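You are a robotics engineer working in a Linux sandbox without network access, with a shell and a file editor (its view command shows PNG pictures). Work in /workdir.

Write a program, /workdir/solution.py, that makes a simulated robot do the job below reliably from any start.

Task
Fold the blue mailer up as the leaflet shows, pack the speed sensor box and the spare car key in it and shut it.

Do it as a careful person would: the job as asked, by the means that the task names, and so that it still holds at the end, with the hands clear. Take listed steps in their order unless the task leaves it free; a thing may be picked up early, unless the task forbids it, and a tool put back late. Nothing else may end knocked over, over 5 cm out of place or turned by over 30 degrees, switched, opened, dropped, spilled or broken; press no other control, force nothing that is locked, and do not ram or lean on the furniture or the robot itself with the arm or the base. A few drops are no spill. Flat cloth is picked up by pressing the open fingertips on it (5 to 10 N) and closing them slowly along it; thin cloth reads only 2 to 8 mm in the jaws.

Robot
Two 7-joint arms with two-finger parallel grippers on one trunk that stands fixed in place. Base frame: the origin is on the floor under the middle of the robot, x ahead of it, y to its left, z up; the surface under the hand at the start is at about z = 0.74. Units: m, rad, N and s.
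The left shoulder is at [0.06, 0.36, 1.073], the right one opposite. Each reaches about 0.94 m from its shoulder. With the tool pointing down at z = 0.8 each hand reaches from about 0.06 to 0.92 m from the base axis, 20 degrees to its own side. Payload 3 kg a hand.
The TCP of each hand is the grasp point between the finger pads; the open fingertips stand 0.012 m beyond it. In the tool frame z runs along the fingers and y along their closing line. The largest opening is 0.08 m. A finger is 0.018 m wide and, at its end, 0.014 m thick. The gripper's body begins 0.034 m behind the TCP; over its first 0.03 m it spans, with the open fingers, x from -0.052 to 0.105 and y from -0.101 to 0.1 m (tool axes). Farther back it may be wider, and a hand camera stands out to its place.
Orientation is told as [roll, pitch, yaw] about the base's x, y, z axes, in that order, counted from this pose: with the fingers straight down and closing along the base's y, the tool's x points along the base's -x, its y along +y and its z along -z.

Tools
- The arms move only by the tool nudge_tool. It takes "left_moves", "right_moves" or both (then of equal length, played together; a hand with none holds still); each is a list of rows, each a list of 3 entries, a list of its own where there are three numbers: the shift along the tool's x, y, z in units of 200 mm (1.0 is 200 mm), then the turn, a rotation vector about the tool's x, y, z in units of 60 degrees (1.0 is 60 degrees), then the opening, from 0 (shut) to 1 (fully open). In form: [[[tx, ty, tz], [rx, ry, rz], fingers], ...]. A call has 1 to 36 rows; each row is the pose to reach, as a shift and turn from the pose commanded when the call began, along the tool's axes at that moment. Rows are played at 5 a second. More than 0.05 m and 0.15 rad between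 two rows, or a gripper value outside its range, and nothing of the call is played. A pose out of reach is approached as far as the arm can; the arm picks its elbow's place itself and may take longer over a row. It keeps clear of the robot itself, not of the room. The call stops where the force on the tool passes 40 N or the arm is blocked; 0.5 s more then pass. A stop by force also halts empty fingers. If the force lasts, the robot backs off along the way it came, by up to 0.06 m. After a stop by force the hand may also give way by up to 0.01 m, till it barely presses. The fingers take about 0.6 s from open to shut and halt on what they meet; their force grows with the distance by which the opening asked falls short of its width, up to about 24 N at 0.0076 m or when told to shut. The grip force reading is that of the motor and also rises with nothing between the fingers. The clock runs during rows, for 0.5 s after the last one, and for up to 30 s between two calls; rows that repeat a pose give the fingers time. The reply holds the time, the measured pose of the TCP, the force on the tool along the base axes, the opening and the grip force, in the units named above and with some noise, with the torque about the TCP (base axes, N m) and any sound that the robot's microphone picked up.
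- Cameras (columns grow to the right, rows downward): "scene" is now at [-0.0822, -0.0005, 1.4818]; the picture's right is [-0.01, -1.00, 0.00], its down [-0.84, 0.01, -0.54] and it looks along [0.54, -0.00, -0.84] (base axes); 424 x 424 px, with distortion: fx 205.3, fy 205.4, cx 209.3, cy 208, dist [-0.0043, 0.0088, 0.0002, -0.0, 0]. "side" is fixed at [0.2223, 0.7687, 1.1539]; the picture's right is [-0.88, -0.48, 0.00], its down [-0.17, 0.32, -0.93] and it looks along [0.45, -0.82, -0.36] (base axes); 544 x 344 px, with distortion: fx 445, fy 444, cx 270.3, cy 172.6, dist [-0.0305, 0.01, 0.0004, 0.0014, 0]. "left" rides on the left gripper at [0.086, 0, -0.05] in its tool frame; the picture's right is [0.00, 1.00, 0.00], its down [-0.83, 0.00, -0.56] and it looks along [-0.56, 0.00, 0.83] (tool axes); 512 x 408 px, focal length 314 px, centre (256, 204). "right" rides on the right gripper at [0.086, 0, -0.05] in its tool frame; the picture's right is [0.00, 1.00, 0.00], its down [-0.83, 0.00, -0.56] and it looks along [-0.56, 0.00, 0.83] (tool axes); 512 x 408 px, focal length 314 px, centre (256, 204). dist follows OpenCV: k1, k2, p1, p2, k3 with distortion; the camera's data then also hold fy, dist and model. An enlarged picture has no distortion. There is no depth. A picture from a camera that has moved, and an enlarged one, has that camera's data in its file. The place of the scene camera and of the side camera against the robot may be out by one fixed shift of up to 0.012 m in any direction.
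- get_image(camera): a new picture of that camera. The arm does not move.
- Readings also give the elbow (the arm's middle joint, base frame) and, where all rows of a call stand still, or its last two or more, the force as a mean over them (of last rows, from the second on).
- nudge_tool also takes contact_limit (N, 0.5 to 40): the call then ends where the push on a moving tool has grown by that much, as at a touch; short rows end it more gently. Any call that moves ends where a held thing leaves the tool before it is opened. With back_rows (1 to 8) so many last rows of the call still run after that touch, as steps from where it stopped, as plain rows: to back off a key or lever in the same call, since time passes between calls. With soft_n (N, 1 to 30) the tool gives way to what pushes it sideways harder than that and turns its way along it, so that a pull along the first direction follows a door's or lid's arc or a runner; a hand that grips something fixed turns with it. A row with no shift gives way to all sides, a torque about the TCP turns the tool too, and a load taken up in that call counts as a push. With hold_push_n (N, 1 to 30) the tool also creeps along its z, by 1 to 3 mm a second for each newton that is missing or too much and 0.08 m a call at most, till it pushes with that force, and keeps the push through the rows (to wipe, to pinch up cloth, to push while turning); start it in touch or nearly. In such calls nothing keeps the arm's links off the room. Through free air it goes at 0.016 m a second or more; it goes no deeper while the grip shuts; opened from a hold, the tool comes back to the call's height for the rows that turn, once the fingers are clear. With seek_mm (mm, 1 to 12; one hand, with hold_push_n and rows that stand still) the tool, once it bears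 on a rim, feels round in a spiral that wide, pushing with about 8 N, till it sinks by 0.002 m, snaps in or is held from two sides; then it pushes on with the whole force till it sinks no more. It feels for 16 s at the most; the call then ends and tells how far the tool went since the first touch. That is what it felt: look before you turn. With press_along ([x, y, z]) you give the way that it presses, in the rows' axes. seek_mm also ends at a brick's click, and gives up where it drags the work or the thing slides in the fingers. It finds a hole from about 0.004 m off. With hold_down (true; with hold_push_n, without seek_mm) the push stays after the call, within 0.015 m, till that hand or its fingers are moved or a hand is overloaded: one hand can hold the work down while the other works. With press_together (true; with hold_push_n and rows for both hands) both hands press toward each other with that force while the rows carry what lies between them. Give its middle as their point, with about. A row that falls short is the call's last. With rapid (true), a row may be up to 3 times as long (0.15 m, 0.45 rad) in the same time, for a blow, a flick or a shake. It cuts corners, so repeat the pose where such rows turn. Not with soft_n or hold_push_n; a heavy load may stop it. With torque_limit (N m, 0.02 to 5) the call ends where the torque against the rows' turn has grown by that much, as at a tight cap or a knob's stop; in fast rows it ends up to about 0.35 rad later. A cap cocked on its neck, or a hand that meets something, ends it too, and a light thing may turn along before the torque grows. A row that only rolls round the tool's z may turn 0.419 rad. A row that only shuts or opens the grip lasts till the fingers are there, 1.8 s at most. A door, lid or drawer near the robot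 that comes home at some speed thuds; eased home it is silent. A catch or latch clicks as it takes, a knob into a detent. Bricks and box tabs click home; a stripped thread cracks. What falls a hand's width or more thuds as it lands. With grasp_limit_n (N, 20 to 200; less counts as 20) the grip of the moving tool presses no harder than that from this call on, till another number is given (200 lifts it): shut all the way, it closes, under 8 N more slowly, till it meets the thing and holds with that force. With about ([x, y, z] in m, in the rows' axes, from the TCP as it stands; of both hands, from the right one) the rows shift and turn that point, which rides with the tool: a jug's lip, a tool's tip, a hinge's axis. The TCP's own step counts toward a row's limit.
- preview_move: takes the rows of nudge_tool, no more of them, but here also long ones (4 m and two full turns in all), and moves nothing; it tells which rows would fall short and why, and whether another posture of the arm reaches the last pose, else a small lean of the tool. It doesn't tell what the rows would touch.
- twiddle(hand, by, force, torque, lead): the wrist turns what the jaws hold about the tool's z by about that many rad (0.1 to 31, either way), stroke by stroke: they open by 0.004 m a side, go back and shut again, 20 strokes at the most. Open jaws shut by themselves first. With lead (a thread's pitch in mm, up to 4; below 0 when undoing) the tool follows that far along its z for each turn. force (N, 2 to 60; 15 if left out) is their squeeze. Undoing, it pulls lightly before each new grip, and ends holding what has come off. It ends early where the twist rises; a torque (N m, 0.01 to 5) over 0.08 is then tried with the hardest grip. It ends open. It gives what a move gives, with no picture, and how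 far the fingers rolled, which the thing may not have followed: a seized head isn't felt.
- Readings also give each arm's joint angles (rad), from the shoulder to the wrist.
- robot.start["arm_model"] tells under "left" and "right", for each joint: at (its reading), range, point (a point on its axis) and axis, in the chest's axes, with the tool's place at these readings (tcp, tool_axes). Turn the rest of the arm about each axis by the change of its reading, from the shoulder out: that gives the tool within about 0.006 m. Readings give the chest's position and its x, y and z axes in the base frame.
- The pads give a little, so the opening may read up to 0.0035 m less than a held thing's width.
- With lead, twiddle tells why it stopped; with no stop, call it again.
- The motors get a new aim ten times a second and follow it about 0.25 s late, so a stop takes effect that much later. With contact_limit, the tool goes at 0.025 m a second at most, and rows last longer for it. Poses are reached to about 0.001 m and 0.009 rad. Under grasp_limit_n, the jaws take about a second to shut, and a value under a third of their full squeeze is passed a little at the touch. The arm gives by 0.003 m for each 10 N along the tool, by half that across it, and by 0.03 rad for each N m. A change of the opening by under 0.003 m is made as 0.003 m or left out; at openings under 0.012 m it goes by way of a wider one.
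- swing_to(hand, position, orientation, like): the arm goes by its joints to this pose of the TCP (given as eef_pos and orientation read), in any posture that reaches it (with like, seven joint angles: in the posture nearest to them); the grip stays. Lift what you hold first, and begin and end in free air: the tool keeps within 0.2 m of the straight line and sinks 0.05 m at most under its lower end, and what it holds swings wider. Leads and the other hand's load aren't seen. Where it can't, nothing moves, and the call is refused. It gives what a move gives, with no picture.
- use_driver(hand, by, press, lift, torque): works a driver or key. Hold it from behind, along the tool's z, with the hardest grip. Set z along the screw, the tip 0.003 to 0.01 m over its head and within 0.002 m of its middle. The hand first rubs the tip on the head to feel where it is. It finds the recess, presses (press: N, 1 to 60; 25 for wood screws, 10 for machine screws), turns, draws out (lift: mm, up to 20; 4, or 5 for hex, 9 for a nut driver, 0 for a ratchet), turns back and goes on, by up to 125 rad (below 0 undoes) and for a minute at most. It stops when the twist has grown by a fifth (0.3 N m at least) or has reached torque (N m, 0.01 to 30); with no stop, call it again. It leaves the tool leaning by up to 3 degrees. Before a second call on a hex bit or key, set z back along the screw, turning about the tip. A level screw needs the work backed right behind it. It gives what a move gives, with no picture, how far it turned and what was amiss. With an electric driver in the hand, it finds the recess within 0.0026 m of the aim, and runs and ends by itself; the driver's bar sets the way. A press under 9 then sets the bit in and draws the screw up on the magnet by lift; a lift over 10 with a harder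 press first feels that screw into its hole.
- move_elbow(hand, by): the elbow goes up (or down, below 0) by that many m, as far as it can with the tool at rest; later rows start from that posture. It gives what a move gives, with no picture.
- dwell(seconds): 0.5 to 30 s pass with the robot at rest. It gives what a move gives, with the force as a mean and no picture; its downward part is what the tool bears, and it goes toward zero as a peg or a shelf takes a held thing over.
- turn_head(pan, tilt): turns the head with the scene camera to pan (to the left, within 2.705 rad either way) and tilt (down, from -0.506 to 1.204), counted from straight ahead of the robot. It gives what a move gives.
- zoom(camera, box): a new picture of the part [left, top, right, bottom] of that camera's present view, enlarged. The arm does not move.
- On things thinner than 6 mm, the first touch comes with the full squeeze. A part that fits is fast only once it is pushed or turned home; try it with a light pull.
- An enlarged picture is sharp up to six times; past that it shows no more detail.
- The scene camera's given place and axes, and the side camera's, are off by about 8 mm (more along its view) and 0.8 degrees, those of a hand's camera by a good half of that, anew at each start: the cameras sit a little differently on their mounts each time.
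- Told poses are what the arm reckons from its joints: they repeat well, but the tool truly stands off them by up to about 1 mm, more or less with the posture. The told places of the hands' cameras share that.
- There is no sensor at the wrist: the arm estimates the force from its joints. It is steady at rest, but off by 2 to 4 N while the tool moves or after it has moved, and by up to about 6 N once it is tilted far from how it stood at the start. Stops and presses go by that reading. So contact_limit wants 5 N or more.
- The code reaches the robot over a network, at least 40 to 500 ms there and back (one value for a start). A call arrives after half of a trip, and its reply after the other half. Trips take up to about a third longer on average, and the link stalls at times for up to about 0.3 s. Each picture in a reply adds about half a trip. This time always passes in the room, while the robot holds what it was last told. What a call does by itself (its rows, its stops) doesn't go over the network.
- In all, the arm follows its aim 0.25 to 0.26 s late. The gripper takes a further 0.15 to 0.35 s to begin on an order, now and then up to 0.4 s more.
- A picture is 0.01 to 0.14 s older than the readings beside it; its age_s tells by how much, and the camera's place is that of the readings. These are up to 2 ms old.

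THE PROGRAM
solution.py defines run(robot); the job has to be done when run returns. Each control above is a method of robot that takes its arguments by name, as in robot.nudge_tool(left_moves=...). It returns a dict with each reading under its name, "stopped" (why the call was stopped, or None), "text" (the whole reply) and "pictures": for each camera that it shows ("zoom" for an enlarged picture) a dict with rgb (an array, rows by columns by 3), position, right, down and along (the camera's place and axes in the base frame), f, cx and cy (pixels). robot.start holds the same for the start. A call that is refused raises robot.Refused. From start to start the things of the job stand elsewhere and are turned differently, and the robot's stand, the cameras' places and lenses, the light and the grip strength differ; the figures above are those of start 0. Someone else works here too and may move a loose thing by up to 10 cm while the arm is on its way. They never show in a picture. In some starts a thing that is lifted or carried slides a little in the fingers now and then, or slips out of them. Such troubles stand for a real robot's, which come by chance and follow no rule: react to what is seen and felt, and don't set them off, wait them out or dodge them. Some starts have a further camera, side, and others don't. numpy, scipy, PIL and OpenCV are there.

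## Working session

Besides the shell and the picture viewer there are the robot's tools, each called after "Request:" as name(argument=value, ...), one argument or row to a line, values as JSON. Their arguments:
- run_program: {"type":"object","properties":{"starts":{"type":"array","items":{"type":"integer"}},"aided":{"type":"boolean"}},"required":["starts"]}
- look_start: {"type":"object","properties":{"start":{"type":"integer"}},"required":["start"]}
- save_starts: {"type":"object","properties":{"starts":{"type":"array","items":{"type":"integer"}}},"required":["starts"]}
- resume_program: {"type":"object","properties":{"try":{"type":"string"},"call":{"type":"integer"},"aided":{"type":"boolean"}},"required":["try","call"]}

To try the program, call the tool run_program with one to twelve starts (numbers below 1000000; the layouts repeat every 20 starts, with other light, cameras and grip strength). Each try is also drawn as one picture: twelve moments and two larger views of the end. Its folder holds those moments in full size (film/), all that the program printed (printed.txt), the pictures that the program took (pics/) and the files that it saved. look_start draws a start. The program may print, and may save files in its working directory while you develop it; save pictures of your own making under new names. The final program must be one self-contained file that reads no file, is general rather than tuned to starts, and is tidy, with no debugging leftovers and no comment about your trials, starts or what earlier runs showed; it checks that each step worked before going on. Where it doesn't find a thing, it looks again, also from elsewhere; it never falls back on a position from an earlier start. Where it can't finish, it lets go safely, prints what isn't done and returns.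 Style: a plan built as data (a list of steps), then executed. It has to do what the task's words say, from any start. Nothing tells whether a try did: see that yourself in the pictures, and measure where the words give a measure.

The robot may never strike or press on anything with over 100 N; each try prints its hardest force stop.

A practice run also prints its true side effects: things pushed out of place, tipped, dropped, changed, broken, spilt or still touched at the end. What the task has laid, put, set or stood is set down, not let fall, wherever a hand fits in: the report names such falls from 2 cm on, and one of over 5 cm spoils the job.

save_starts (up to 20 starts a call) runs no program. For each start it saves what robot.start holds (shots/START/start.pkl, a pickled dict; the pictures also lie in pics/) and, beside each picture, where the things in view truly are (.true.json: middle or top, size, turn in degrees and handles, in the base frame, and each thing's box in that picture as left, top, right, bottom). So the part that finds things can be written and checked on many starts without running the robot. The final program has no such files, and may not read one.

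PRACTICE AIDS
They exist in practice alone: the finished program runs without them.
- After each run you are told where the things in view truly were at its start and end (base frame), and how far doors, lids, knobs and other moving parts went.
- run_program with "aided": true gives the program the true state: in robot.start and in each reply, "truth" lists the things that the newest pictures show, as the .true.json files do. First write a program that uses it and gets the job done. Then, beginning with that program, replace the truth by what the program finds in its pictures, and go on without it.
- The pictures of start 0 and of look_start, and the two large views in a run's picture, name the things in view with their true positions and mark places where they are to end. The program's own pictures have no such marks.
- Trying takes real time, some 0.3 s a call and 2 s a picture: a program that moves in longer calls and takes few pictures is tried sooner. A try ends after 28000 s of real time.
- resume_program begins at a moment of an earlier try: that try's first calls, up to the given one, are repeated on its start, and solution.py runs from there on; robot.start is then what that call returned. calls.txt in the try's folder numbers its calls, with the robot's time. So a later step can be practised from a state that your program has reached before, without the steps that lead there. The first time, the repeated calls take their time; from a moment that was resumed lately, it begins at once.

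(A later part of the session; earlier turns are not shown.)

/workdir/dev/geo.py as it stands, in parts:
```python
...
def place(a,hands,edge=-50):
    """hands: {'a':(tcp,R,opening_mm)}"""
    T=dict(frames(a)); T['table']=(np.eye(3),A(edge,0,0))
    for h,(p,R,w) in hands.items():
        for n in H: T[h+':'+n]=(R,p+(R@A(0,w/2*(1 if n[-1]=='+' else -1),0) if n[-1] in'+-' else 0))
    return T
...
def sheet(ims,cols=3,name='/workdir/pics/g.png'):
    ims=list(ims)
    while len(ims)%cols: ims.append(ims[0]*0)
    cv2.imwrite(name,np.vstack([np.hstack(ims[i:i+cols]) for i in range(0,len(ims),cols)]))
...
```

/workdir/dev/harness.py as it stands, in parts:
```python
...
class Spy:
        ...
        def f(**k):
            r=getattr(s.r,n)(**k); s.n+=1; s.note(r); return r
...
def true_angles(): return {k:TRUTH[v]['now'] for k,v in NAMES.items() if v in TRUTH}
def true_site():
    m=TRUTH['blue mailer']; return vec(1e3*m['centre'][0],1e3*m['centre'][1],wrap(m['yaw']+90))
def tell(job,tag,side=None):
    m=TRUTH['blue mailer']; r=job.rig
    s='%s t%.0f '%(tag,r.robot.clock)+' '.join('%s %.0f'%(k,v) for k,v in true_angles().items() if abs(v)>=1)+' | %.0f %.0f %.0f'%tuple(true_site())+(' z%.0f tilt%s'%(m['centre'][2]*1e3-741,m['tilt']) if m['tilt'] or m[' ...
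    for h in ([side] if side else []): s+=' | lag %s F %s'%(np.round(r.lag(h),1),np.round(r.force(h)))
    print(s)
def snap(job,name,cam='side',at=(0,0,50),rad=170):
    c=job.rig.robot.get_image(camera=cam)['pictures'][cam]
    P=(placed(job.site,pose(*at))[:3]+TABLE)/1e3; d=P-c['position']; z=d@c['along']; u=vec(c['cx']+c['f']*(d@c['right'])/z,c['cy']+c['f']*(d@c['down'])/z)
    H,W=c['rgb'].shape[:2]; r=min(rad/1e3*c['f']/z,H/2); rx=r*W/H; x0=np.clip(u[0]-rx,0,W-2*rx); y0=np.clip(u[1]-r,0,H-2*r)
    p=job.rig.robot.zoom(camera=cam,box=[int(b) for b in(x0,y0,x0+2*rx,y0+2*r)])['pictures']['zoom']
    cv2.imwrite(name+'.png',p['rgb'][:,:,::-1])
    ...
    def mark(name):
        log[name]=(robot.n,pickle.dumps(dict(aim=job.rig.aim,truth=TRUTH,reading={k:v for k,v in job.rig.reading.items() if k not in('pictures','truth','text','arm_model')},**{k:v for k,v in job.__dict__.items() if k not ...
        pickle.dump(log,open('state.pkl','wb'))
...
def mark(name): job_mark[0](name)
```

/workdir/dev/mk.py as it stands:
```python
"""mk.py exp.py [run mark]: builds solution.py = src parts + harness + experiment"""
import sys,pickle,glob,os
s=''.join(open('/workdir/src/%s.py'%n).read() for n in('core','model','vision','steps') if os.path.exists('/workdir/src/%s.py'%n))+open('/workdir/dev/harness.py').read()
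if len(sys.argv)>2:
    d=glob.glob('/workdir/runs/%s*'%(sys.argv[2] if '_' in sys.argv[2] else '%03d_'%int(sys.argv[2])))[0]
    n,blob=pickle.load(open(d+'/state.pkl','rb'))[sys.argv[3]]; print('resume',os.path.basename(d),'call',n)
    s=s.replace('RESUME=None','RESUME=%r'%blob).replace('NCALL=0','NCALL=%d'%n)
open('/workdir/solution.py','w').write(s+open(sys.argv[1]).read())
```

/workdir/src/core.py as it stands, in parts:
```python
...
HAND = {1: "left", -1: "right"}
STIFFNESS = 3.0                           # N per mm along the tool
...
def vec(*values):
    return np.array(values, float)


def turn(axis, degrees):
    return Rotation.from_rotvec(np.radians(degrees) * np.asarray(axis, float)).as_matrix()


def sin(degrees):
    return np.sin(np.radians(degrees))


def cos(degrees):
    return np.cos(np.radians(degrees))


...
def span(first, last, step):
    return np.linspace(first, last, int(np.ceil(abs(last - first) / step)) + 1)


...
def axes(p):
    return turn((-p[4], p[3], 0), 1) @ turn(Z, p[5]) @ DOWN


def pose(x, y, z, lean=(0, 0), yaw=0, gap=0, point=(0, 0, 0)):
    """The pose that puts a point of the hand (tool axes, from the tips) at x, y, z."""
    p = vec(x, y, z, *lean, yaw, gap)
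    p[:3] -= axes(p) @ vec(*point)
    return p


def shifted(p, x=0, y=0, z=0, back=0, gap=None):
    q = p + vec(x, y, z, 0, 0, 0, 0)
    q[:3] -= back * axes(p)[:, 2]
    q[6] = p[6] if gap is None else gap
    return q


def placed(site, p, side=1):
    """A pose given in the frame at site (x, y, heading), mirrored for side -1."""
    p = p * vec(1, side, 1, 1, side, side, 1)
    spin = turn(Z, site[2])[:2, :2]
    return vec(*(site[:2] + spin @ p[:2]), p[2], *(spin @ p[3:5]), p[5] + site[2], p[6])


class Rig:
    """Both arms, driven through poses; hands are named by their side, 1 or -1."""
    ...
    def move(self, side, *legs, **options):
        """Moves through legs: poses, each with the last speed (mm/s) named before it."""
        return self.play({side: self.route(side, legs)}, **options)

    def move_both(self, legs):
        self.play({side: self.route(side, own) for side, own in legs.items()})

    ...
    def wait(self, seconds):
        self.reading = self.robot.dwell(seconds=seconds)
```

View /workdir/pics/g.png

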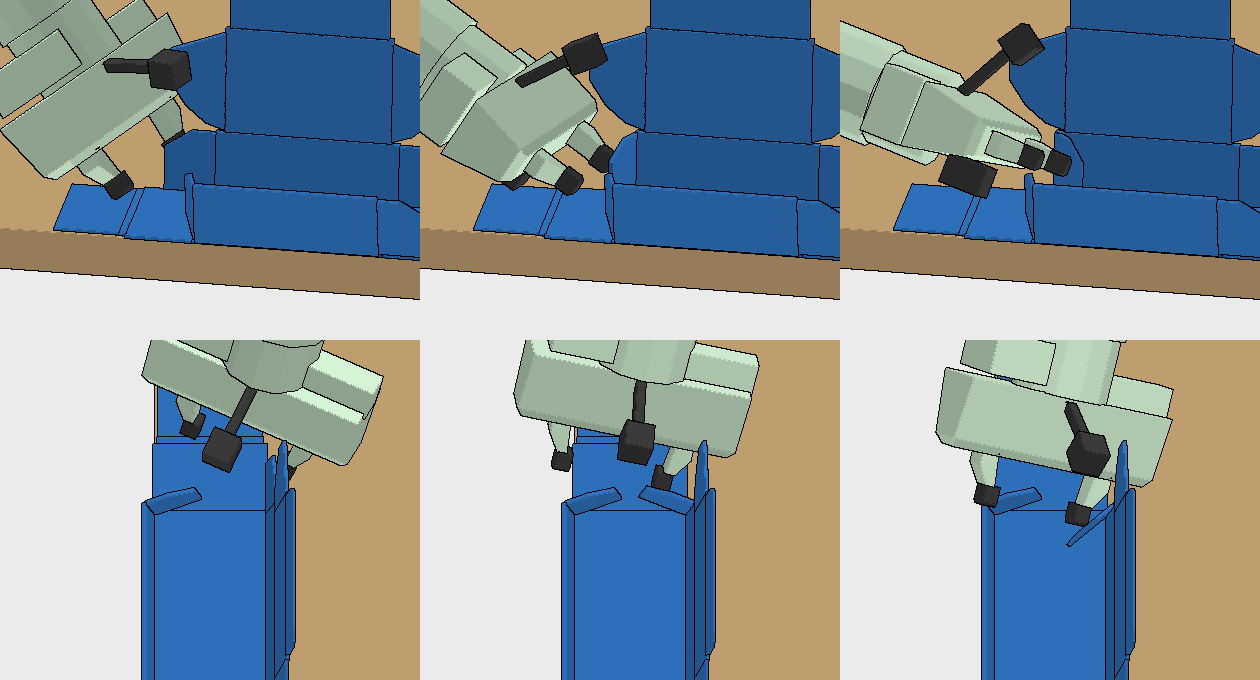

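```bash
cd /workdir; cat > src/model.py <<'E'

# ---------------------------------------------------------------- the mailer
# Its frame lies in the middle of the floor panel: u toward the lid, v to the left.
CARD = 3.0
HALF_DEPTH = 51.5


def rect(u0, u1, v0, v1):
    return [(u0, v0), (u1, v0), (u1, v1), (u0, v1)]


def mailer_panels():
    """For each panel of the flat blank: its parent, a point and the axis of its crease, its outline."""
    panels = {
        "floor": (None, None, None, rect(-51.5, 51.5, -88.2, 88.2)),
        "front": ("floor", (-51.5, 0), Y, rect(-113, -51.5, -84.7, 84.7)),
        "back": ("floor", (51.5, 0), -Y, rect(51.5, 112, -84.7, 84.7)),
        "lid": ("back", (112, 0), -Y, rect(112, 212, -77, 77)),
        "flap": ("lid", (212, 0), -Y, [(212, -73), (252, -73), (262, -69), (266, -59),
                                       (266, 59), (262, 69), (252, 73), (212, 73)]),
    }
    ear = [(54, 84.7), (110.5, 84.7), (110.5, 107), (94.5, 131), (54, 131)]
    wing = [(114, 77), (120, 95), (135, 113), (158, 128), (188, 128), (207, 77)]
    for side, name in HAND.items():
        for part, parent, crease, outline in (
                ("front ear", "front", 84.7, [(-u, v) for u, v in ear]),
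                ("back ear", "back", 84.7, ear),
                ("wing", "lid", 77, wing),
                ("outer", "floor", 88.2, rect(-52, 52, 88.2, 149.5)),
                ("top", name + " outer", 149.5, rect(-48, 48, 149.5, 156)),
                ("inner", name + " top", 156, rect(-47, 47, 156, 215.5))):
            panels[f"{name} {part}"] = (parent, (0, side * crease), side * X, [(u, side * v) for u, v in outline])
    return panels


PANELS = mailer_panels()


def panel_frames(folds):
    """Rotation and shift that take each panel from the flat blank to its folded place."""
    frames = {}
    for name, (parent, point, axis, _) in PANELS.items():
        if parent is None:
            frames[name] = np.eye(3), np.zeros(3)
            continue
        spin, pivot = turn(axis, folds.get(name, 0)), vec(*point, CARD / 2)
        outer_spin, outer_shift = frames[parent]
        frames[name] = outer_spin @ spin, outer_shift + outer_spin @ (pivot - spin @ pivot)
    return frames


def touching(point, normal, lean=(0, 0), yaw=0, gap=0, finger=0):
    """The pose in which a fingertip (finger 1 or -1; 0 for both) touches a face at point."""
    way = axes(pose(0, 0, 0, lean, yaw)).T @ normal
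    half_width = 7 if finger else 14 + gap / 2
    depth = 6 * abs(way[0]) + 3 * np.hypot(way[0], way[2]) + half_width * abs(way[1]) + 12 * max(way[2], 0)
    return pose(*(point + depth * normal), lean, yaw, gap, point=(0, finger * (gap / 2 + 7), -3))


def behind(folds, panel, u, v, **hand):
    """The pose in which a fingertip touches the outer face of a panel at u, v of the flat blank."""
    spin, shift = panel_frames(folds)[panel]
    return touching(spin @ vec(u, v, 0) + shift, -spin[:, 2], **hand)


def blend(first, last, share):
    share = np.clip(share, 0, 1)
    return vec(*first) * (1 - share) + vec(*last) * share

E
cat > src/steps.py <<'E'

class Job:
    def __init__(self, robot):
        self.rig = Rig(robot)
        self.site = None
        self.folds = {}

    def look(self):
        self.rig.robot.get_image(camera="scene")
        self.site = true_site()
        self.folds = {LONG[k]: v for k, v in true_angles().items()}

    def own(self, side, legs):
        """Legs written for the left side of the mailer, for either side of it as it lies."""
        return [leg if np.isscalar(leg) else placed(self.site, leg, side) for leg in legs]

    def work(self, side, *legs, **options):
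        return self.rig.move(side, *self.own(side, legs), **options)

    def help(self, side, *legs, **options):
        return self.rig.move(-side, *self.own(side, legs), **options)

    def both(self, side, work, help):
        self.rig.move_both({side: self.own(side, work), -side: self.own(side, help)})

    def hold(self, side, p, force):
        """The helping hand comes down on the card at pose p and leans on it."""
        self.help(side, shifted(p, z=25), 60, shifted(p, z=4), 7.5, shifted(p, z=-force / STIFFNESS))

    def release(self, hand, height=40):
        p = self.rig.aim[hand]
        self.rig.move(hand, 40, shifted(p, z=12), 220, shifted(p, z=height))

    def raise_back(self):
        edge = self.edge - self.site[0]
        def fork(u, v, z):
            return pose(u, v, z, lean=(0, 50), gap=80, point=(0, 40, 0))
        def under(angle, r=187):
            off = 11 + 3 * cos(angle)
            return fork(HALF_DEPTH + r * cos(angle) + off * sin(angle), 56 - min(angle, 90) / 10, 1.5 + r * sin(angle) - off * cos(angle))
        tip = pose(-103, -40, 10, lean=(-10, 0))
        self.both(1, [fork(238, 130, 70), fork(238, 100, 25)], [shifted(tip, z=30), 60, tip])
        self.help(1, 15, shifted(tip, z=-8.5 - (edge + 103) * 0.19))
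        self.work(1, 80, fork(238, 58, 25), fork(238, 56, 32))
        hold = touching(vec(-10, 0, CARD), Z, lean=(-25, 0), gap=80)
        self.help(1, 30, tip, 220, shifted(tip, z=40), shifted(hold, z=45))
        self.hold(1, hold, 18)
        self.work(1, 120, *map(under, span(14, 105, 8)))
        tell(self, 'back up', 1)
        self.work(1, 160, *map(under, span(105, 38, 10)), 220, shifted(under(38), y=100))
        self.release(-1, 50)

    def fold_front(self):
        def under(angle, r=48):
            return pose(-HALF_DEPTH - r * cos(angle) - 3 * sin(angle), 55, 1.5 + r * sin(angle) - 3 * cos(angle),
                        lean=(-35, 0), gap=80, point=(-8, -47, -1))
        hold = touching(vec(5, -40, CARD), Z, lean=(12, 0), gap=70)
        self.both(1, [pose(0, 220, 140, gap=80), pose(-70, 170, 100, lean=(-15, 0), gap=80)], [shifted(hold, z=40)])
        self.hold(1, hold, 26)
        self.work(1, shifted(under(-12), x=-35, z=50), 100, shifted(under(-12), x=-30), under(-12),
                  50, *map(under, span(-12, 139, 8)))
        tell(self, 'front', 1)
        self.rig.wait(5)
        tell(self, 'front held', 1)
        self.work(1, 90, *map(under, span(139, 60, 10)), 220, shifted(under(60), x=-15, z=40), pose(-70, 180, 130, gap=80))
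        self.release(-1, 75)

    def hold_strip(self, side):
        hold = touching(vec(0, -175, CARD), Z, lean=(0, -15), yaw=90, gap=70)
        self.help(side, shifted(hold, z=100))
        self.hold(side, hold, 25)

    def fold_back(self):
        def over(angle, r=195):
            return pose(HALF_DEPTH + r * cos(angle) + 10 * sin(angle), -10, 1.5 + r * sin(angle) - 2 * cos(angle))
        self.help(1, pose(-10, -160, 90, gap=70))
        self.hold_strip(1)
        rest = self.folds["back"]
        start = over(rest - 12)
        self.work(1, pose(0, 150, 240), pose(start[0], 0, 235), start, 120, *map(over, span(rest - 12, 141, 8)))
        tell(self, 'back', 1)
        self.rig.wait(5)
        tell(self, 'back held', 1)
        self.work(1, 160, *map(over, span(141, 70, 10)), 220, shifted(over(70), z=55), pose(60, 200, 240))

    def fold_ears(self, side):
        def front(angle):
            return behind({**self.folds, "left front ear": angle}, "left front ear", -75.5, 118.7, lean=(0, 20))
        def back(angle):
            lx, ly, yaw, u = blend((15, 39, 65, 87.5), (18, 75, 104, 89.5), (angle - 20) / 90)
            return behind({**self.folds, "left back ear": angle}, "left back ear", u, 118.7, lean=(lx, ly), yaw=yaw, gap=80, finger=-1)
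        self.work(side, shifted(front(-20), y=40, z=70), shifted(front(-20), z=45), front(-20), 60, *map(front, span(-20, 130, 10)))
        tell(self, 'front ear', side)
        self.rig.wait(3)
        self.work(side, 100, *map(front, span(130, 50, 15)), 220, shifted(front(50), y=40, z=40),
                  shifted(back(-25), y=50, z=20), 120, back(-25), 60, *map(back, span(-25, 130, 10)))
        tell(self, 'back ear', side)
        self.rig.wait(3)
        self.work(side, 100, *map(back, span(130, 55, 15)), 220, shifted(back(55), y=60, z=40))
E
cat >> dev/harness.py <<'E'
LONG={'front':'front','back':'back','lid':'lid','flap':'flap'}
for _s,_n in(('L','left'),('R','right')):
    for _k,_v in dict(fear='front ear',bear='back ear',wing='wing',outer='outer',top='top',inner='inner').items(): LONG[_k+_s]=_n+' '+_v
def steps(job,*plan):
    for p in plan:
        p=p if isinstance(p,tuple) else (p,); name=p[0]+''.join(map(str,p[1:])); mark(name)
        getattr(job,p[0])(*p[1:]); job.look(); tell(job,'== '+name)
E
cat > dev/x2.py <<'E'
def test(job):
    job.look()
    steps(job,'raise_back','fold_front','fold_back',('fold_ears',1)); snap(job,'a','scene')
E
python3 dev/mk.py dev/x2.py 22 placed
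```

```text
resume 022_start17 call 14
```

Request:
resume_program(
  try="022_start17",
  call=14,
  aided=true,
)

```text
start 17: the program ran to its end; ended at 92 s after 25 calls; force stops 0; side effects: pp mailer flap is still touched; pp mailer right inner is still touched; picture: runs/026_start17/film.png
truly, at the start (base frame, m): blue mailer middle [0.588, 0.063, 0.741], turned -89.0 degrees; speed sensor box middle [0.503, 0.408, 0.75], turned 7.0 degrees; blue mailer inside top [0.592, 0.063, 0.743], turned -89.0 degrees; spare car key middle [0.597, -0.227, 0.748], turned -106.0 degrees; blue mailer right inner wall middle [0.59, -0.123, 0.741], turned to -0.0 degrees (shut 90.0, open 0.0); blue mailer right wall top middle [0.589, -0.09, 0.741], turned to -0.0 degrees (shut 90.0, open 0.0); blue mailer right outer wall middle [0.589, -0.056, 0.741], turned to -0.0 degrees (shut 90.0, open 0.0); blue mailer right front ear middle [0.508, -0.046, 0.741], turned to -0.0 degrees (shut 90.0, open 0.0); blue mailer right back ear middle [0.669, -0.044, 0.741], turned to 0.0 degrees (shut 90.0, open 0.0); blue mailer left inner wall middle [0.585, 0.248, 0.741], turned to -0.0 degrees (shut 90.0, open 0.0); blue mailer front wall middle [0.506, 0.062, 0.741], turned to 0.0 degrees (shut 90.0, open 0.0); blue mailer left wall top middle [0.586, 0.215, 0.741], turned to -0.0 degrees (shut 90.0, open 0.0); blue mailer right lid wing middle [0.751, -0.035, 0.741], turned to 0.0 degrees (shut 90.0, open 0.0); blue mailer back wall middle [0.67, 0.064, 0.741], turned to -0.0 degrees (shut 90.0, open 0.0); blue mailer left outer wall middle [0.586, 0.182, 0.741], turned to -0.0 degrees (shut 90.0, open 0.0); blue mailer left front ear middle [0.506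, 0.169, 0.741], turned to -0.0 degrees (shut 90.0, open 0.0)
truly, at the end (base frame, m): blue mailer middle [0.457, -0.001, 0.742], turned -92.0 degrees; speed sensor box middle [0.503, 0.408, 0.75], turned 7.0 degrees; blue mailer inside top [0.461, -0.001, 0.743], turned -92.0 degrees; spare car key middle [0.597, -0.227, 0.748], turned -106.0 degrees; blue mailer right inner wall middle [0.45, -0.186, 0.741], turned to 0.2 degrees (shut 90.0, open 0.0); blue mailer tuck flap middle [0.47, -0.001, 0.925], turned to 1.4 degrees (shut 90.0, open 0.0); blue mailer right wall top middle [0.451, -0.153, 0.741], turned to -0.2 degrees (shut 90.0, open 0.0); blue mailer right outer wall middle [0.453, -0.12, 0.742], turned to -0.0 degrees (shut 90.0, open 0.0); blue mailer right back ear middle [0.501, -0.11, 0.77], turned to 0.0 degrees (shut 90.0, open 0.0); blue mailer right front ear middle [0.395, -0.106, 0.77], turned to 0.0 degrees (shut 90.0, open 0.0); blue mailer lid middle [0.489, -0.002, 0.851], turned to 6.4 degrees (shut 90.0, open 0.0); blue mailer right lid wing middle [0.485, -0.101, 0.851], turned to 0.0 degrees (shut 90.0, open 0.0); blue mailer left lid wing middle [0.492, 0.097, 0.851], turned to 0.0 degrees (shut 90.0, open 0.0); blue mailer back wall middle [0.504, -0.002, 0.772], turned to 97.4 degrees (shut 90.0, open 0.0); blue mailer front wall middle [0.398, 0.001, 0.771], turned to 76.8 degrees (shut 90.0, open 0.0); blue mailer left back ear middle [0.508, 0.105, 0.77], turned to 0.0 degrees (shut 90.0, open 0.0)
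truly, parts that move: blue mailer right inner wall turns from 90 (shut) to 0 (open) degrees: -0 at the start, -0 to 0.2 on the way, 0.2 at the end; blue mailer right wall top turns from 90 (shut) to 0 (open) degrees: -0 at the start, -0.2 to -0 on the way, -0.2 at the end; blue mailer right outer wall turns from 90 (shut) to 0 (open) degrees: -0 at the start, -0 to -0 on the way, -0 at the end; blue mailer right front ear turns from 90 (shut) to 0 (open) degrees: -0 at the start, -0 to -0 on the way, 0 at the end; blue mailer right back ear turns from 90 (shut) to 0 (open) degrees: 0 at the start, 0 to 0 on the way, 0 at the end; blue mailer left inner wall turns from 90 (shut) to 0 (open) degrees: -0 at the start, -0 to -0 on the way, 0 at the end; blue mailer front wall turns from 90 (shut) to 0 (open) degrees: 0 at the start, -2 to 132.4 on the way, 76.8 at the end; blue mailer left wall top turns from 90 (shut) to 0 (open) degrees: -0 at the start, -0 to -0 on the way, -0 at the end
back up t42 front -2 back 99 lid 9 flap 2 | 455 -1 -1 | lag [-0.   0.  -0.2] F [ 0. -0. -0.]
== raise_back t47 front -2 back 44 flap 1 | 454 -1 -1
front t63 front 132 back 43 flap 1 | 459 0 -2 | lag [ 0.7 -0.4  1.4] F [ 0. -4.  3.]
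front held t69 front 132 back 43 flap 1 | 459 0 -2 | lag [ 0.8 -0.4  1.4] F [ 0. -4.  3.]
== fold_front t74 front 77 back 43 flap 1 | 457 -1 -2
HALT left hand out of reach, approached as far as the arm can: row 35 (row 35: the arm would meet the other arm; short by 0.012 m and 0.0 rad)
halt t91 front 77 back 98 lid 6 flap 1 | 457 -1 -2 | lag [0. 0. 0.] F [2. 0. 0.]
halt t91 front 77 back 98 lid 6 flap 1 | 457 -1 -2 | lag [-0.2  0.2  8.1] F [-6. -2. 23.]
marks {'raise_back': 15, 'fold_front': 24, 'fold_back': 31, 'end': 39}
```

```bash
cd /workdir; sed -i 's/+ 10 \* sin(angle), -10, 1.5/+ 10 * sin(angle), 45, 1.5/; s/pose(start\[0\], 0, 235)/pose(start[0], 55, 235)/' src/steps.py
cat > dev/x2.py <<'E'
def test(job):
    steps(job,'fold_back',('fold_ears',1)); snap(job,'a','scene')
E
python3 dev/mk.py dev/x2.py 26 fold_back
```

```text
resume 026_start17 call 31
```

Request:
resume_program(
  try="026_start17",
  call=31,
  aided=true,
)

```text
start 17: the program ran to its end; ended at 130 s after 17 calls; force stops 0; side effects: pp mailer right inner is still touched; picture: runs/027_start17/film.png
truly, at the start (base frame, m): blue mailer middle [0.588, 0.063, 0.741], turned -89.0 degrees; speed sensor box middle [0.503, 0.408, 0.75], turned 7.0 degrees; blue mailer inside top [0.592, 0.063, 0.743], turned -89.0 degrees; spare car key middle [0.597, -0.227, 0.748], turned -106.0 degrees; blue mailer right inner wall middle [0.59, -0.123, 0.741], turned to -0.0 degrees (shut 90.0, open 0.0); blue mailer right wall top middle [0.589, -0.09, 0.741], turned to -0.0 degrees (shut 90.0, open 0.0); blue mailer right outer wall middle [0.589, -0.056, 0.741], turned to -0.0 degrees (shut 90.0, open 0.0); blue mailer right front ear middle [0.508, -0.046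, 0.741], turned to -0.0 degrees (shut 90.0, open 0.0); blue mailer right back ear middle [0.669, -0.044, 0.741], turned to 0.0 degrees (shut 90.0, open 0.0); blue mailer left inner wall middle [0.585, 0.248, 0.741], turned to -0.0 degrees (shut 90.0, open 0.0); blue mailer front wall middle [0.506, 0.062, 0.741], turned to 0.0 degrees (shut 90.0, open 0.0); blue mailer left wall top middle [0.586, 0.215, 0.741], turned to -0.0 degrees (shut 90.0, open 0.0); blue mailer right lid wing middle [0.751, -0.035, 0.741], turned to 0.0 degrees (shut 90.0, open 0.0); blue mailer back wall middle [0.67, 0.064, 0.741], turned to -0.0 degrees (shut 90.0, open 0.0); blue mailer left outer wall middle [0.586, 0.182, 0.741], turned to -0.0 degrees (shut 90.0, open 0.0); blue mailer left front ear middle [0.506, 0.169, 0.741], turned to -0.0 degrees (shut 90.0, open 0.0)
truly, at the end (base frame, m): blue mailer middle [0.465, -0.007, 0.742], turned -94.0 degrees; speed sensor box middle [0.503, 0.408, 0.75], turned 7.0 degrees; blue mailer inside top [0.469, -0.007, 0.743], turned -94.0 degrees; spare car key middle [0.597, -0.227, 0.748], turned -106.0 degrees; blue mailer right inner wall middle [0.452, -0.192, 0.741], turned to 0.3 degrees (shut 90.0, open 0.0); blue mailer right wall top middle [0.455, -0.159, 0.741], turned to -0.3 degrees (shut 90.0, open 0.0); blue mailer right outer wall middle [0.457, -0.125, 0.742], turned to -0.0 degrees (shut 90.0, open 0.0); blue mailer right back ear middle [0.516, -0.118, 0.77], turned to -0.7 degrees (shut 90.0, open 0.0); blue mailer right front ear middle [0.397, -0.11, 0.769], turned to 0.0 degrees (shut 90.0, open 0.0); blue mailer left inner wall middle [0.477, 0.179, 0.742], turned to 0.0 degrees (shut 90.0, open 0.0); blue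 mailer left wall top middle [0.475, 0.146, 0.742], turned to 0.0 degrees (shut 90.0, open 0.0); blue mailer left outer wall middle [0.473, 0.112, 0.742], turned to 0.0 degrees (shut 90.0, open 0.0); blue mailer left front ear middle [0.431, 0.086, 0.776], turned to 76.1 degrees (shut 90.0, open 0.0); blue mailer left back ear middle [0.509, 0.084, 0.775], turned to 67.6 degrees (shut 90.0, open 0.0); blue mailer left lid wing middle [0.549, 0.087, 0.849], turned to 0.0 degrees (shut 90.0, open 0.0); blue mailer right lid wing middle [0.535, -0.111, 0.85], turned to 0.0 degrees (shut 90.0, open 0.0)
truly, parts that move: blue mailer right inner wall turns from 90 (shut) to 0 (open) degrees: -0 at the start, -0 to 0.3 on the way, 0.3 at the end; blue mailer right wall top turns from 90 (shut) to 0 (open) degrees: -0 at the start, -0.3 to -0 on the way, -0.3 at the end; blue mailer right outer wall turns from 90 (shut) to 0 (open) degrees: -0 at the start, -0 to 0.3 on the way, -0 at the end; blue mailer right front ear turns from 90 (shut) to 0 (open) degrees: -0 at the start, -0 to -0 on the way, 0 at the end; blue mailer right back ear turns from 90 (shut) to 0 (open) degrees: 0 at the start, -0.7 to 0 on the way, -0.7 at the end; blue mailer left inner wall turns from 90 (shut) to 0 (open) degrees: -0 at the start, -0 to -0 on the way, 0 at the end; blue mailer front wall turns from 90 (shut) to 0 (open) degrees: 0 at the start, -2 to 132.4 on the way, 70.7 at the end; blue mailer left wall top turns from 90 (shut) to 0 (open) degrees: -0 at the start, -0 to -0 on the way, 0 at the end
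back t93 front 77 back 135 lid 9 flap 2 | 457 -1 -2 | lag [ 0.   0.5 -0.6] F [ 1. -1. -1.]
back held t99 front 77 back 135 lid 9 flap 2 | 457 -1 -2 | lag [ 0.3  0.3 -0.4] F [ 1. -1. -1.]
== fold_back t103 front 77 back 76 lid 1 flap 2 | 457 -1 -2
front ear t109 front 77 back 75 lid 1 flap 2 fearL 137 | 467 -9 -4 | lag [ 1.  -0.4  0.1] F [-1.  1. -1.]
back ear t122 front 71 back 75 lid 1 flap 2 fearL 76 bearL 120 | 464 -7 -4 | lag [ 1.2  0.1 -0.3] F [-0.  2.  2.]
== fold_ears1 t129 front 71 back 75 lid 1 flap 2 fearL 76 bearL 68 | 465 -7 -4
marks {'fold_back': 31, 'fold_ears1': 39, 'end': 48}
```

```bash
cd /workdir
cat > dev/x2.py <<'E'
import re
def test(job):
    rig=job.rig; job.look()
    def probe(a,b):
        p0=rig.aim[1]; Q=axes(p0); st=shifted(p0,back=12.5)[:3]
        rows=[[((shifted(p,back=12.5)[:3]-st)@Q/200).tolist(),(Rotation.from_matrix(Q.T@axes(p)).as_rotvec(degrees=True)/60).tolist(),1.0] for p in [a+(b-a)*i/35 for i in range(36)]]
        t=rig.robot.preview_move(left_moves=rows)['text']
        m=re.search(r'row (\d+)',t)
        if not hasattr(job,'said'): job.said=1; print(t[:500])
        if not m: return None
        i=int(m.group(1))-1; return int(round((a+(b-a)*i/35)[1]+100)),('arm' if 'other arm' in t else t[:80])
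    for name,H in(('H yaw90',pose(500,-100,150,yaw=90)),('H yaw90 lean30',pose(500,-100,150,yaw=90,lean=(0,-30))),('H yaw0',pose(500,-100,150))):
        rig.move_both({1:[pose(500,260,200)],-1:[H]})
        for wn,yaw,lean in(('yaw0',0,(0,0)),('yaw0 lean20',0,(0,20)),('yaw-90',-90,(0,0))):
            print(name,'| W',wn,[((dx,dz),probe(pose(500+dx,200,150+dz,lean,yaw),pose(500+dx,-80,150+dz,lean,yaw))) for dx,dz in((0,0),(50,0),(100,0),(0,100),(0,200))])
E
python3 dev/mk.py dev/x2.py
```

```text
(no output)
```

Request:
run_program(
  starts=[17],
  aided=true,
)

```text
start 17: the program ran to its end; ended at 19 s after 49 calls; force stops 0; side effects: none; picture: runs/028_start17/film.png
truly, at the start (base frame, m): blue mailer middle [0.588, 0.063, 0.741], turned -89.0 degrees; speed sensor box middle [0.503, 0.408, 0.75], turned 7.0 degrees; blue mailer inside top [0.592, 0.063, 0.743], turned -89.0 degrees; spare car key middle [0.597, -0.227, 0.748], turned -106.0 degrees; blue mailer right inner wall middle [0.59, -0.123, 0.741], turned to -0.0 degrees (shut 90.0, open 0.0); blue mailer right wall top middle [0.589, -0.09, 0.741], turned to -0.0 degrees (shut 90.0, open 0.0); blue mailer right outer wall middle [0.589, -0.056, 0.741], turned to -0.0 degrees (shut 90.0, open 0.0); blue mailer right front ear middle [0.508, -0.046, 0.741], turned to -0.0 degrees (shut 90.0, open 0.0); blue mailer right back ear middle [0.669, -0.044, 0.741], turned to 0.0 degrees (shut 90.0, open 0.0); blue mailer left inner wall middle [0.585, 0.248, 0.741], turned to -0.0 degrees (shut 90.0, open 0.0); blue mailer front wall middle [0.506, 0.062, 0.741], turned to 0.0 degrees (shut 90.0, open 0.0); blue mailer left wall top middle [0.586, 0.215, 0.741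], turned to -0.0 degrees (shut 90.0, open 0.0); blue mailer right lid wing middle [0.751, -0.035, 0.741], turned to 0.0 degrees (shut 90.0, open 0.0); blue mailer back wall middle [0.67, 0.064, 0.741], turned to -0.0 degrees (shut 90.0, open 0.0); blue mailer left outer wall middle [0.586, 0.182, 0.741], turned to -0.0 degrees (shut 90.0, open 0.0); blue mailer left front ear middle [0.506, 0.169, 0.741], turned to -0.0 degrees (shut 90.0, open 0.0)
truly, at the end (base frame, m): blue mailer middle [0.588, 0.063, 0.741], turned -89.0 degrees; speed sensor box middle [0.503, 0.408, 0.75], turned 7.0 degrees; blue mailer inside top [0.592, 0.063, 0.743], turned -89.0 degrees; spare car key middle [0.597, -0.227, 0.748], turned -106.0 degrees; blue mailer right front ear middle [0.508, -0.046, 0.741], turned to -0.0 degrees (shut 90.0, open 0.0); blue mailer right wall top middle [0.589, -0.09, 0.741], turned to -0.0 degrees (shut 90.0, open 0.0); blue mailer right inner wall middle [0.59, -0.123, 0.741], turned to -0.0 degrees (shut 90.0, open 0.0); blue mailer right outer wall middle [0.589, -0.056, 0.741], turned to -0.0 degrees (shut 90.0, open 0.0); blue mailer left inner wall middle [0.585, 0.248, 0.741], turned to -0.0 degrees (shut 90.0, open 0.0); blue mailer front wall middle [0.506, 0.062, 0.741], turned to 0.0 degrees (shut 90.0, open 0.0); blue mailer left front ear middle [0.506, 0.169, 0.741], turned to -0.0 degrees (shut 90.0, open 0.0); blue mailer left wall top middle [0.586, 0.215, 0.741], turned to -0.0 degrees (shut 90.0, open 0.0); blue mailer right back ear middle [0.669, -0.044, 0.741], turned to 0.0 degrees (shut 90.0, open 0.0); blue mailer left outer wall middle [0.586, 0.182, 0.741], turned to -0.0 degrees (shut 90.0, open 0.0); blue mailer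 left back ear middle [0.667, 0.171, 0.741], turned to 0.0 degrees (shut 90.0, open 0.0); blue mailer back wall middle [0.67, 0.064, 0.741], turned to -0.0 degrees (shut 90.0, open 0.0)
truly, parts that move: blue mailer right inner wall turns from 90 (shut) to 0 (open) degrees: -0 at the start, -0 to -0 on the way, -0 at the end; blue mailer right wall top turns from 90 (shut) to 0 (open) degrees: -0 at the start, -0 to -0 on the way, -0 at the end; blue mailer right outer wall turns from 90 (shut) to 0 (open) degrees: -0 at the start, -0 to -0 on the way, -0 at the end; blue mailer right front ear turns from 90 (shut) to 0 (open) degrees: -0 at the start, -0 to -0 on the way, -0 at the end; blue mailer right back ear turns from 90 (shut) to 0 (open) degrees: 0 at the start, 0 to 0 on the way, 0 at the end; blue mailer left inner wall turns from 90 (shut) to 0 (open) degrees: -0 at the start, -0 to -0 on the way, -0 at the end; blue mailer front wall turns from 90 (shut) to 0 (open) degrees: 0 at the start, 0 to 0 on the way, 0 at the end; blue mailer left wall top turns from 90 (shut) to 0 (open) degrees: -0 at the start, -0 to -0 on the way, -0 at the end
left hand would fall short: row 28, 29, 30, 31, 32, 33, 34, 35, 36 (row 28: the arm would meet the other arm; short by 0.008 m and 0.0 rad; no clear posture reaches the last pose from here)
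H yaw90 | W yaw0 [((0, 0), (84, 'arm')), ((50, 0), (68, 'arm')), ((100, 0), (36, 'left hand would fall short: row 34, 35, 36 (row 34: joint 1 at its end (1 is at ')), ((0, 100), (140, 'arm')), ((0, 200), (140, 'arm'))]
H yaw90 | W yaw0 lean20 [((0, 0), (28, 'arm')), ((50, 0), None), ((100, 0), None), ((0, 100), (116, 'arm')), ((0, 200), (108, 'arm'))]
H yaw90 | W yaw-90 [((0, 0), (84, 'arm')), ((50, 0), (68, 'arm')), ((100, 0), (36, 'left hand would fall short: row 34, 35, 36 (row 34: joint 1 at its end (1 is at ')), ((0, 100), (92, 'arm')), ((0, 200), (92, 'arm'))]
H yaw90 lean30 | W yaw0 [((0, 0), (60, 'arm')), ((50, 0), None), ((100, 0), (36, 'left hand would fall short: row 34, 35, 36 (row 34: joint 1 at its end (1 is at ')), ((0, 100), (100, 'arm')), ((0, 200), (108, 'arm'))]
H yaw90 lean30 | W yaw0 lean20 [((0, 0), None), ((50, 0), None), ((100, 0), None), ((0, 100), (68, 'arm')), ((0, 200), (68, 'arm'))]
H yaw90 lean30 | W yaw-90 [((0, 0), (60, 'arm')), ((50, 0), None), ((100, 0), (36, 'arm')), ((0, 100), (60, 'arm')), ((0, 200), (60, 'arm'))]
H yaw0 | W yaw0 [((0, 0), (84, 'arm')), ((50, 0), (68, 'arm')), ((100, 0), (36, 'left hand would fall short: row 34, 35, 36 (row 34: joint 1 at its end (1 is at ')), ((0, 100), (140, 'arm')), ((0, 200), (140, 'arm'))]
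H yaw0 | W yaw0 lean20 [((0, 0), (28, 'arm')), ((50, 0), None), ((100, 0), None), ((0, 100), (116, 'arm')), ((0, 200), (108, 'arm'))]
H yaw0 | W yaw-90 [((0, 0), (84, 'arm')), ((50, 0), (68, 'arm')), ((100, 0), (36, 'left hand would fall short: row 34, 35, 36 (row 34: joint 1 at its end (1 is at ')), ((0, 100), (92, 'arm')), ((0, 200), (92, 'arm'))]
marks {'end': 49}
```

```bash
cd /workdir
cat > dev/chk.py <<'E'
import sys; sys.path[:0]=['/workdir/dev']
import geo, numpy as np
from geo import sheet
exec(open('/workdir/src/core.py').read()+open('/workdir/src/model.py').read())
SH={'front':'front','back':'back','lid':'lid','flap':'flap'}
for _s,_n in(('L','left'),('R','right')):
    for _k,_v in dict(fear='front ear',bear='back ear',wing='wing',outer='outer',top='top',inner='inner').items(): SH[_n+' '+_v]=_k+_s
LG={v:k for k,v in SH.items()}
def F(**k): return {LG[a]:b for a,b in k.items()}
def S(f): return {SH[k]:v for k,v in f.items()}
def G(p): return (shifted(p,back=12.5)[:3],axes(p),p[6])
def hands(a=None,b=None): return {k:G(p) for k,p in(('a',a),('b',b)) if p is not None}
def sweep(seq,lim=15,tag=''): geo.sweep([(l,S(f),hands(*h)) for l,f,*h in seq],lim,tag)
def draw(f,a=None,b=None,**k): return geo.draw(S(f),hands(a,b),**k)
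def gaps(f,a=None,b=None,lim=15): return geo.gaps(S(f),hands(a,b),lim)
E
cat > /tmp/t1.py <<'E'
exec(open('/workdir/dev/chk.py').read())
def grip(angle,gap,depth=20,v=-40,out=25):
    R=turn(Y,angle-90)@turn(X,out); up=R@Z
    lean=up[:2]/np.hypot(*up[:2])*np.degrees(np.arccos(up[2]))
    level=turn((lean[1],-lean[0],0),1)@R; yaw=np.degrees(np.arctan2(level[1,0],level[0,0]))+90
    r=61.5-depth
    return pose(-51.5-r*cos(angle),v,1.5+r*sin(angle),lean,yaw,gap)
B=F(front=90,back=80,lid=1,fearL=90,bearL=90,fearR=90,bearR=90,outerR=90,topR=90,innerR=90)
def chain(t): return {**B,'left outer':min(t,91),'left top':np.clip(t-91,0,90),'left inner':np.clip(t-181,0,89)}
def roll(t):
    lean=np.interp(t,(181,250),(22,0)); k=dict(lean=(0,lean),finger=-1)
    p=behind(chain(max(t,181)),'left inner',-4,196,gap=0,**k)
    gap=(92-p[1])/cos(lean)
    return behind(chain(t),'left inner',-4,196,gap=gap,**k)
for v in(-30,-40,-48):
  H=grip(90,3,v=v)
  sweep([(t,chain(t),roll(t),H) for t in range(50,271,10)],15,'roll %d'%v)
for t in range(50,271,20): print(t,np.round(roll(t)))
sheet([draw(chain(t),roll(t),H,az=180,el=5,c=(0,40,80)) for t in(60,100,150,190,230,270)])
E
python3 /tmp/t1.py
```

```text
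roll -30 a:fin-/innerL -6@50; a:palm/b:block -1@250; a:tip-/innerL -0@130; b:tip+/front -0@50; b:tip-/front 0@50; a:palm/topL 2@270; a:tip+/outerL 3@270; a:palm/outerL 3@270; a:palm/innerL 4@270; a:tip-/bearL 4@270; a:tip-/fearL 4@270; a:tip+/fearL 6@190; a:tip+/bearL 6@250; b:fin+/front 6@50; b:fin-/front 6@50; a:tip-/outerL 7@270; a:block/topL 8@270; a:block/bearL 9@270; a:fin+/outerL 9@270; a:block/outerL 9@270; a:block/innerL 10@270; a:tip+/topL 10@170; a:tip+/innerL 10@270; a:fin-/bearL 10@270; a:fin-/fearL 10@270; a:fin-/topL 11@270; a:palm/fearL 11@270; a:palm/b:fin- 12@250; a:fin+/fearL 12@250; a:fin+/bearL 12@250; a:palm/b:palm 13@250; a:fin-/outerL 13@270; a:fin+/topL 13@250; b:palm/lid 14@50; a:block/lid 14@270; a:block/wingL 14@270; a:block/back 14@270; a:palm/bearL 14@270; b:palm/wingR 15@50
roll -40 a:fin-/innerL -6@50; a:tip-/innerL -0@130; b:tip+/front -0@50; b:tip-/front 0@50; a:palm/b:block 1@250; a:palm/topL 2@270; a:tip+/outerL 3@270; a:palm/outerL 3@270; a:palm/innerL 4@270; a:tip-/bearL 4@270; a:tip-/fearL 4@270; a:tip+/fearL 6@190; a:tip+/bearL 6@250; b:fin+/front 6@50; b:fin-/front 6@50; a:tip-/outerL 7@270; a:block/topL 8@270; a:block/bearL 9@270; a:fin+/outerL 9@270; a:block/outerL 9@270; a:block/innerL 10@270; a:tip+/topL 10@170; a:tip+/innerL 10@270; a:fin-/bearL 10@270; a:fin-/fearL 10@270; a:fin-/topL 11@270; a:palm/fearL 11@270; a:fin+/fearL 12@250; a:fin+/bearL 12@250; a:fin-/outerL 13@270; a:fin+/topL 13@250; b:palm/wingR 14@50; b:palm/lid 14@50; a:block/lid 14@270; a:block/wingL 14@270; a:block/back 14@270; a:palm/bearL 14@270
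roll -48 a:fin-/innerL -6@50; a:tip-/innerL -0@130; b:tip+/front -0@50; b:tip-/front 0@50; a:palm/topL 2@270; a:tip+/outerL 3@270; a:palm/outerL 3@270; a:palm/innerL 4@270; a:tip-/bearL 4@270; a:tip-/fearL 4@270; a:palm/b:block 4@250; a:tip+/fearL 6@190; a:tip+/bearL 6@250; b:fin+/front 6@50; b:fin-/front 6@50; a:tip-/outerL 7@270; a:block/topL 8@270; a:block/bearL 9@270; a:fin+/outerL 9@270; a:block/outerL 9@270; a:block/innerL 10@270; a:tip+/topL 10@170; a:tip+/innerL 10@270; a:fin-/bearL 10@270; a:fin-/fearL 10@270; a:fin-/topL 11@270; a:palm/fearL 11@270; a:fin+/fearL 12@250; a:fin+/bearL 12@250; a:fin-/outerL 13@270; a:fin+/topL 13@250; b:palm/wingR 14@50; a:block/lid 14@270; a:block/wingL 14@270; a:block/back 14@270; b:palm/lid 14@50; b:fin-/fearR 14@50; a:palm/bearL 14@270; b:palm/topR 15@50
50 [ -4. 196.  61.   0.  22.   0.  50.]
70 [ -4. 162.  85.   0.  22.   0.  50.]
90 [ -4. 126.  95.   0.  22.   0.  50.]
110 [ -4. 108.  95.   0.  22.   0.  50.]
130 [-4. 91. 88.  0. 22.  0. 50.]
150 [-4. 78. 76.  0. 22.  0. 50.]
170 [-4. 71. 62.  0. 22.  0. 50.]
190 [-4. 69. 50.  0. 19.  0. 49.]
210 [-4. 70. 41.  0. 13.  0. 45.]
230 [-4. 73. 32.  0.  6.  0. 38.]
250 [-4. 79. 25.  0.  0.  0. 27.]
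270 [-4. 86. 20.  0.  0.  0. 13.]
```

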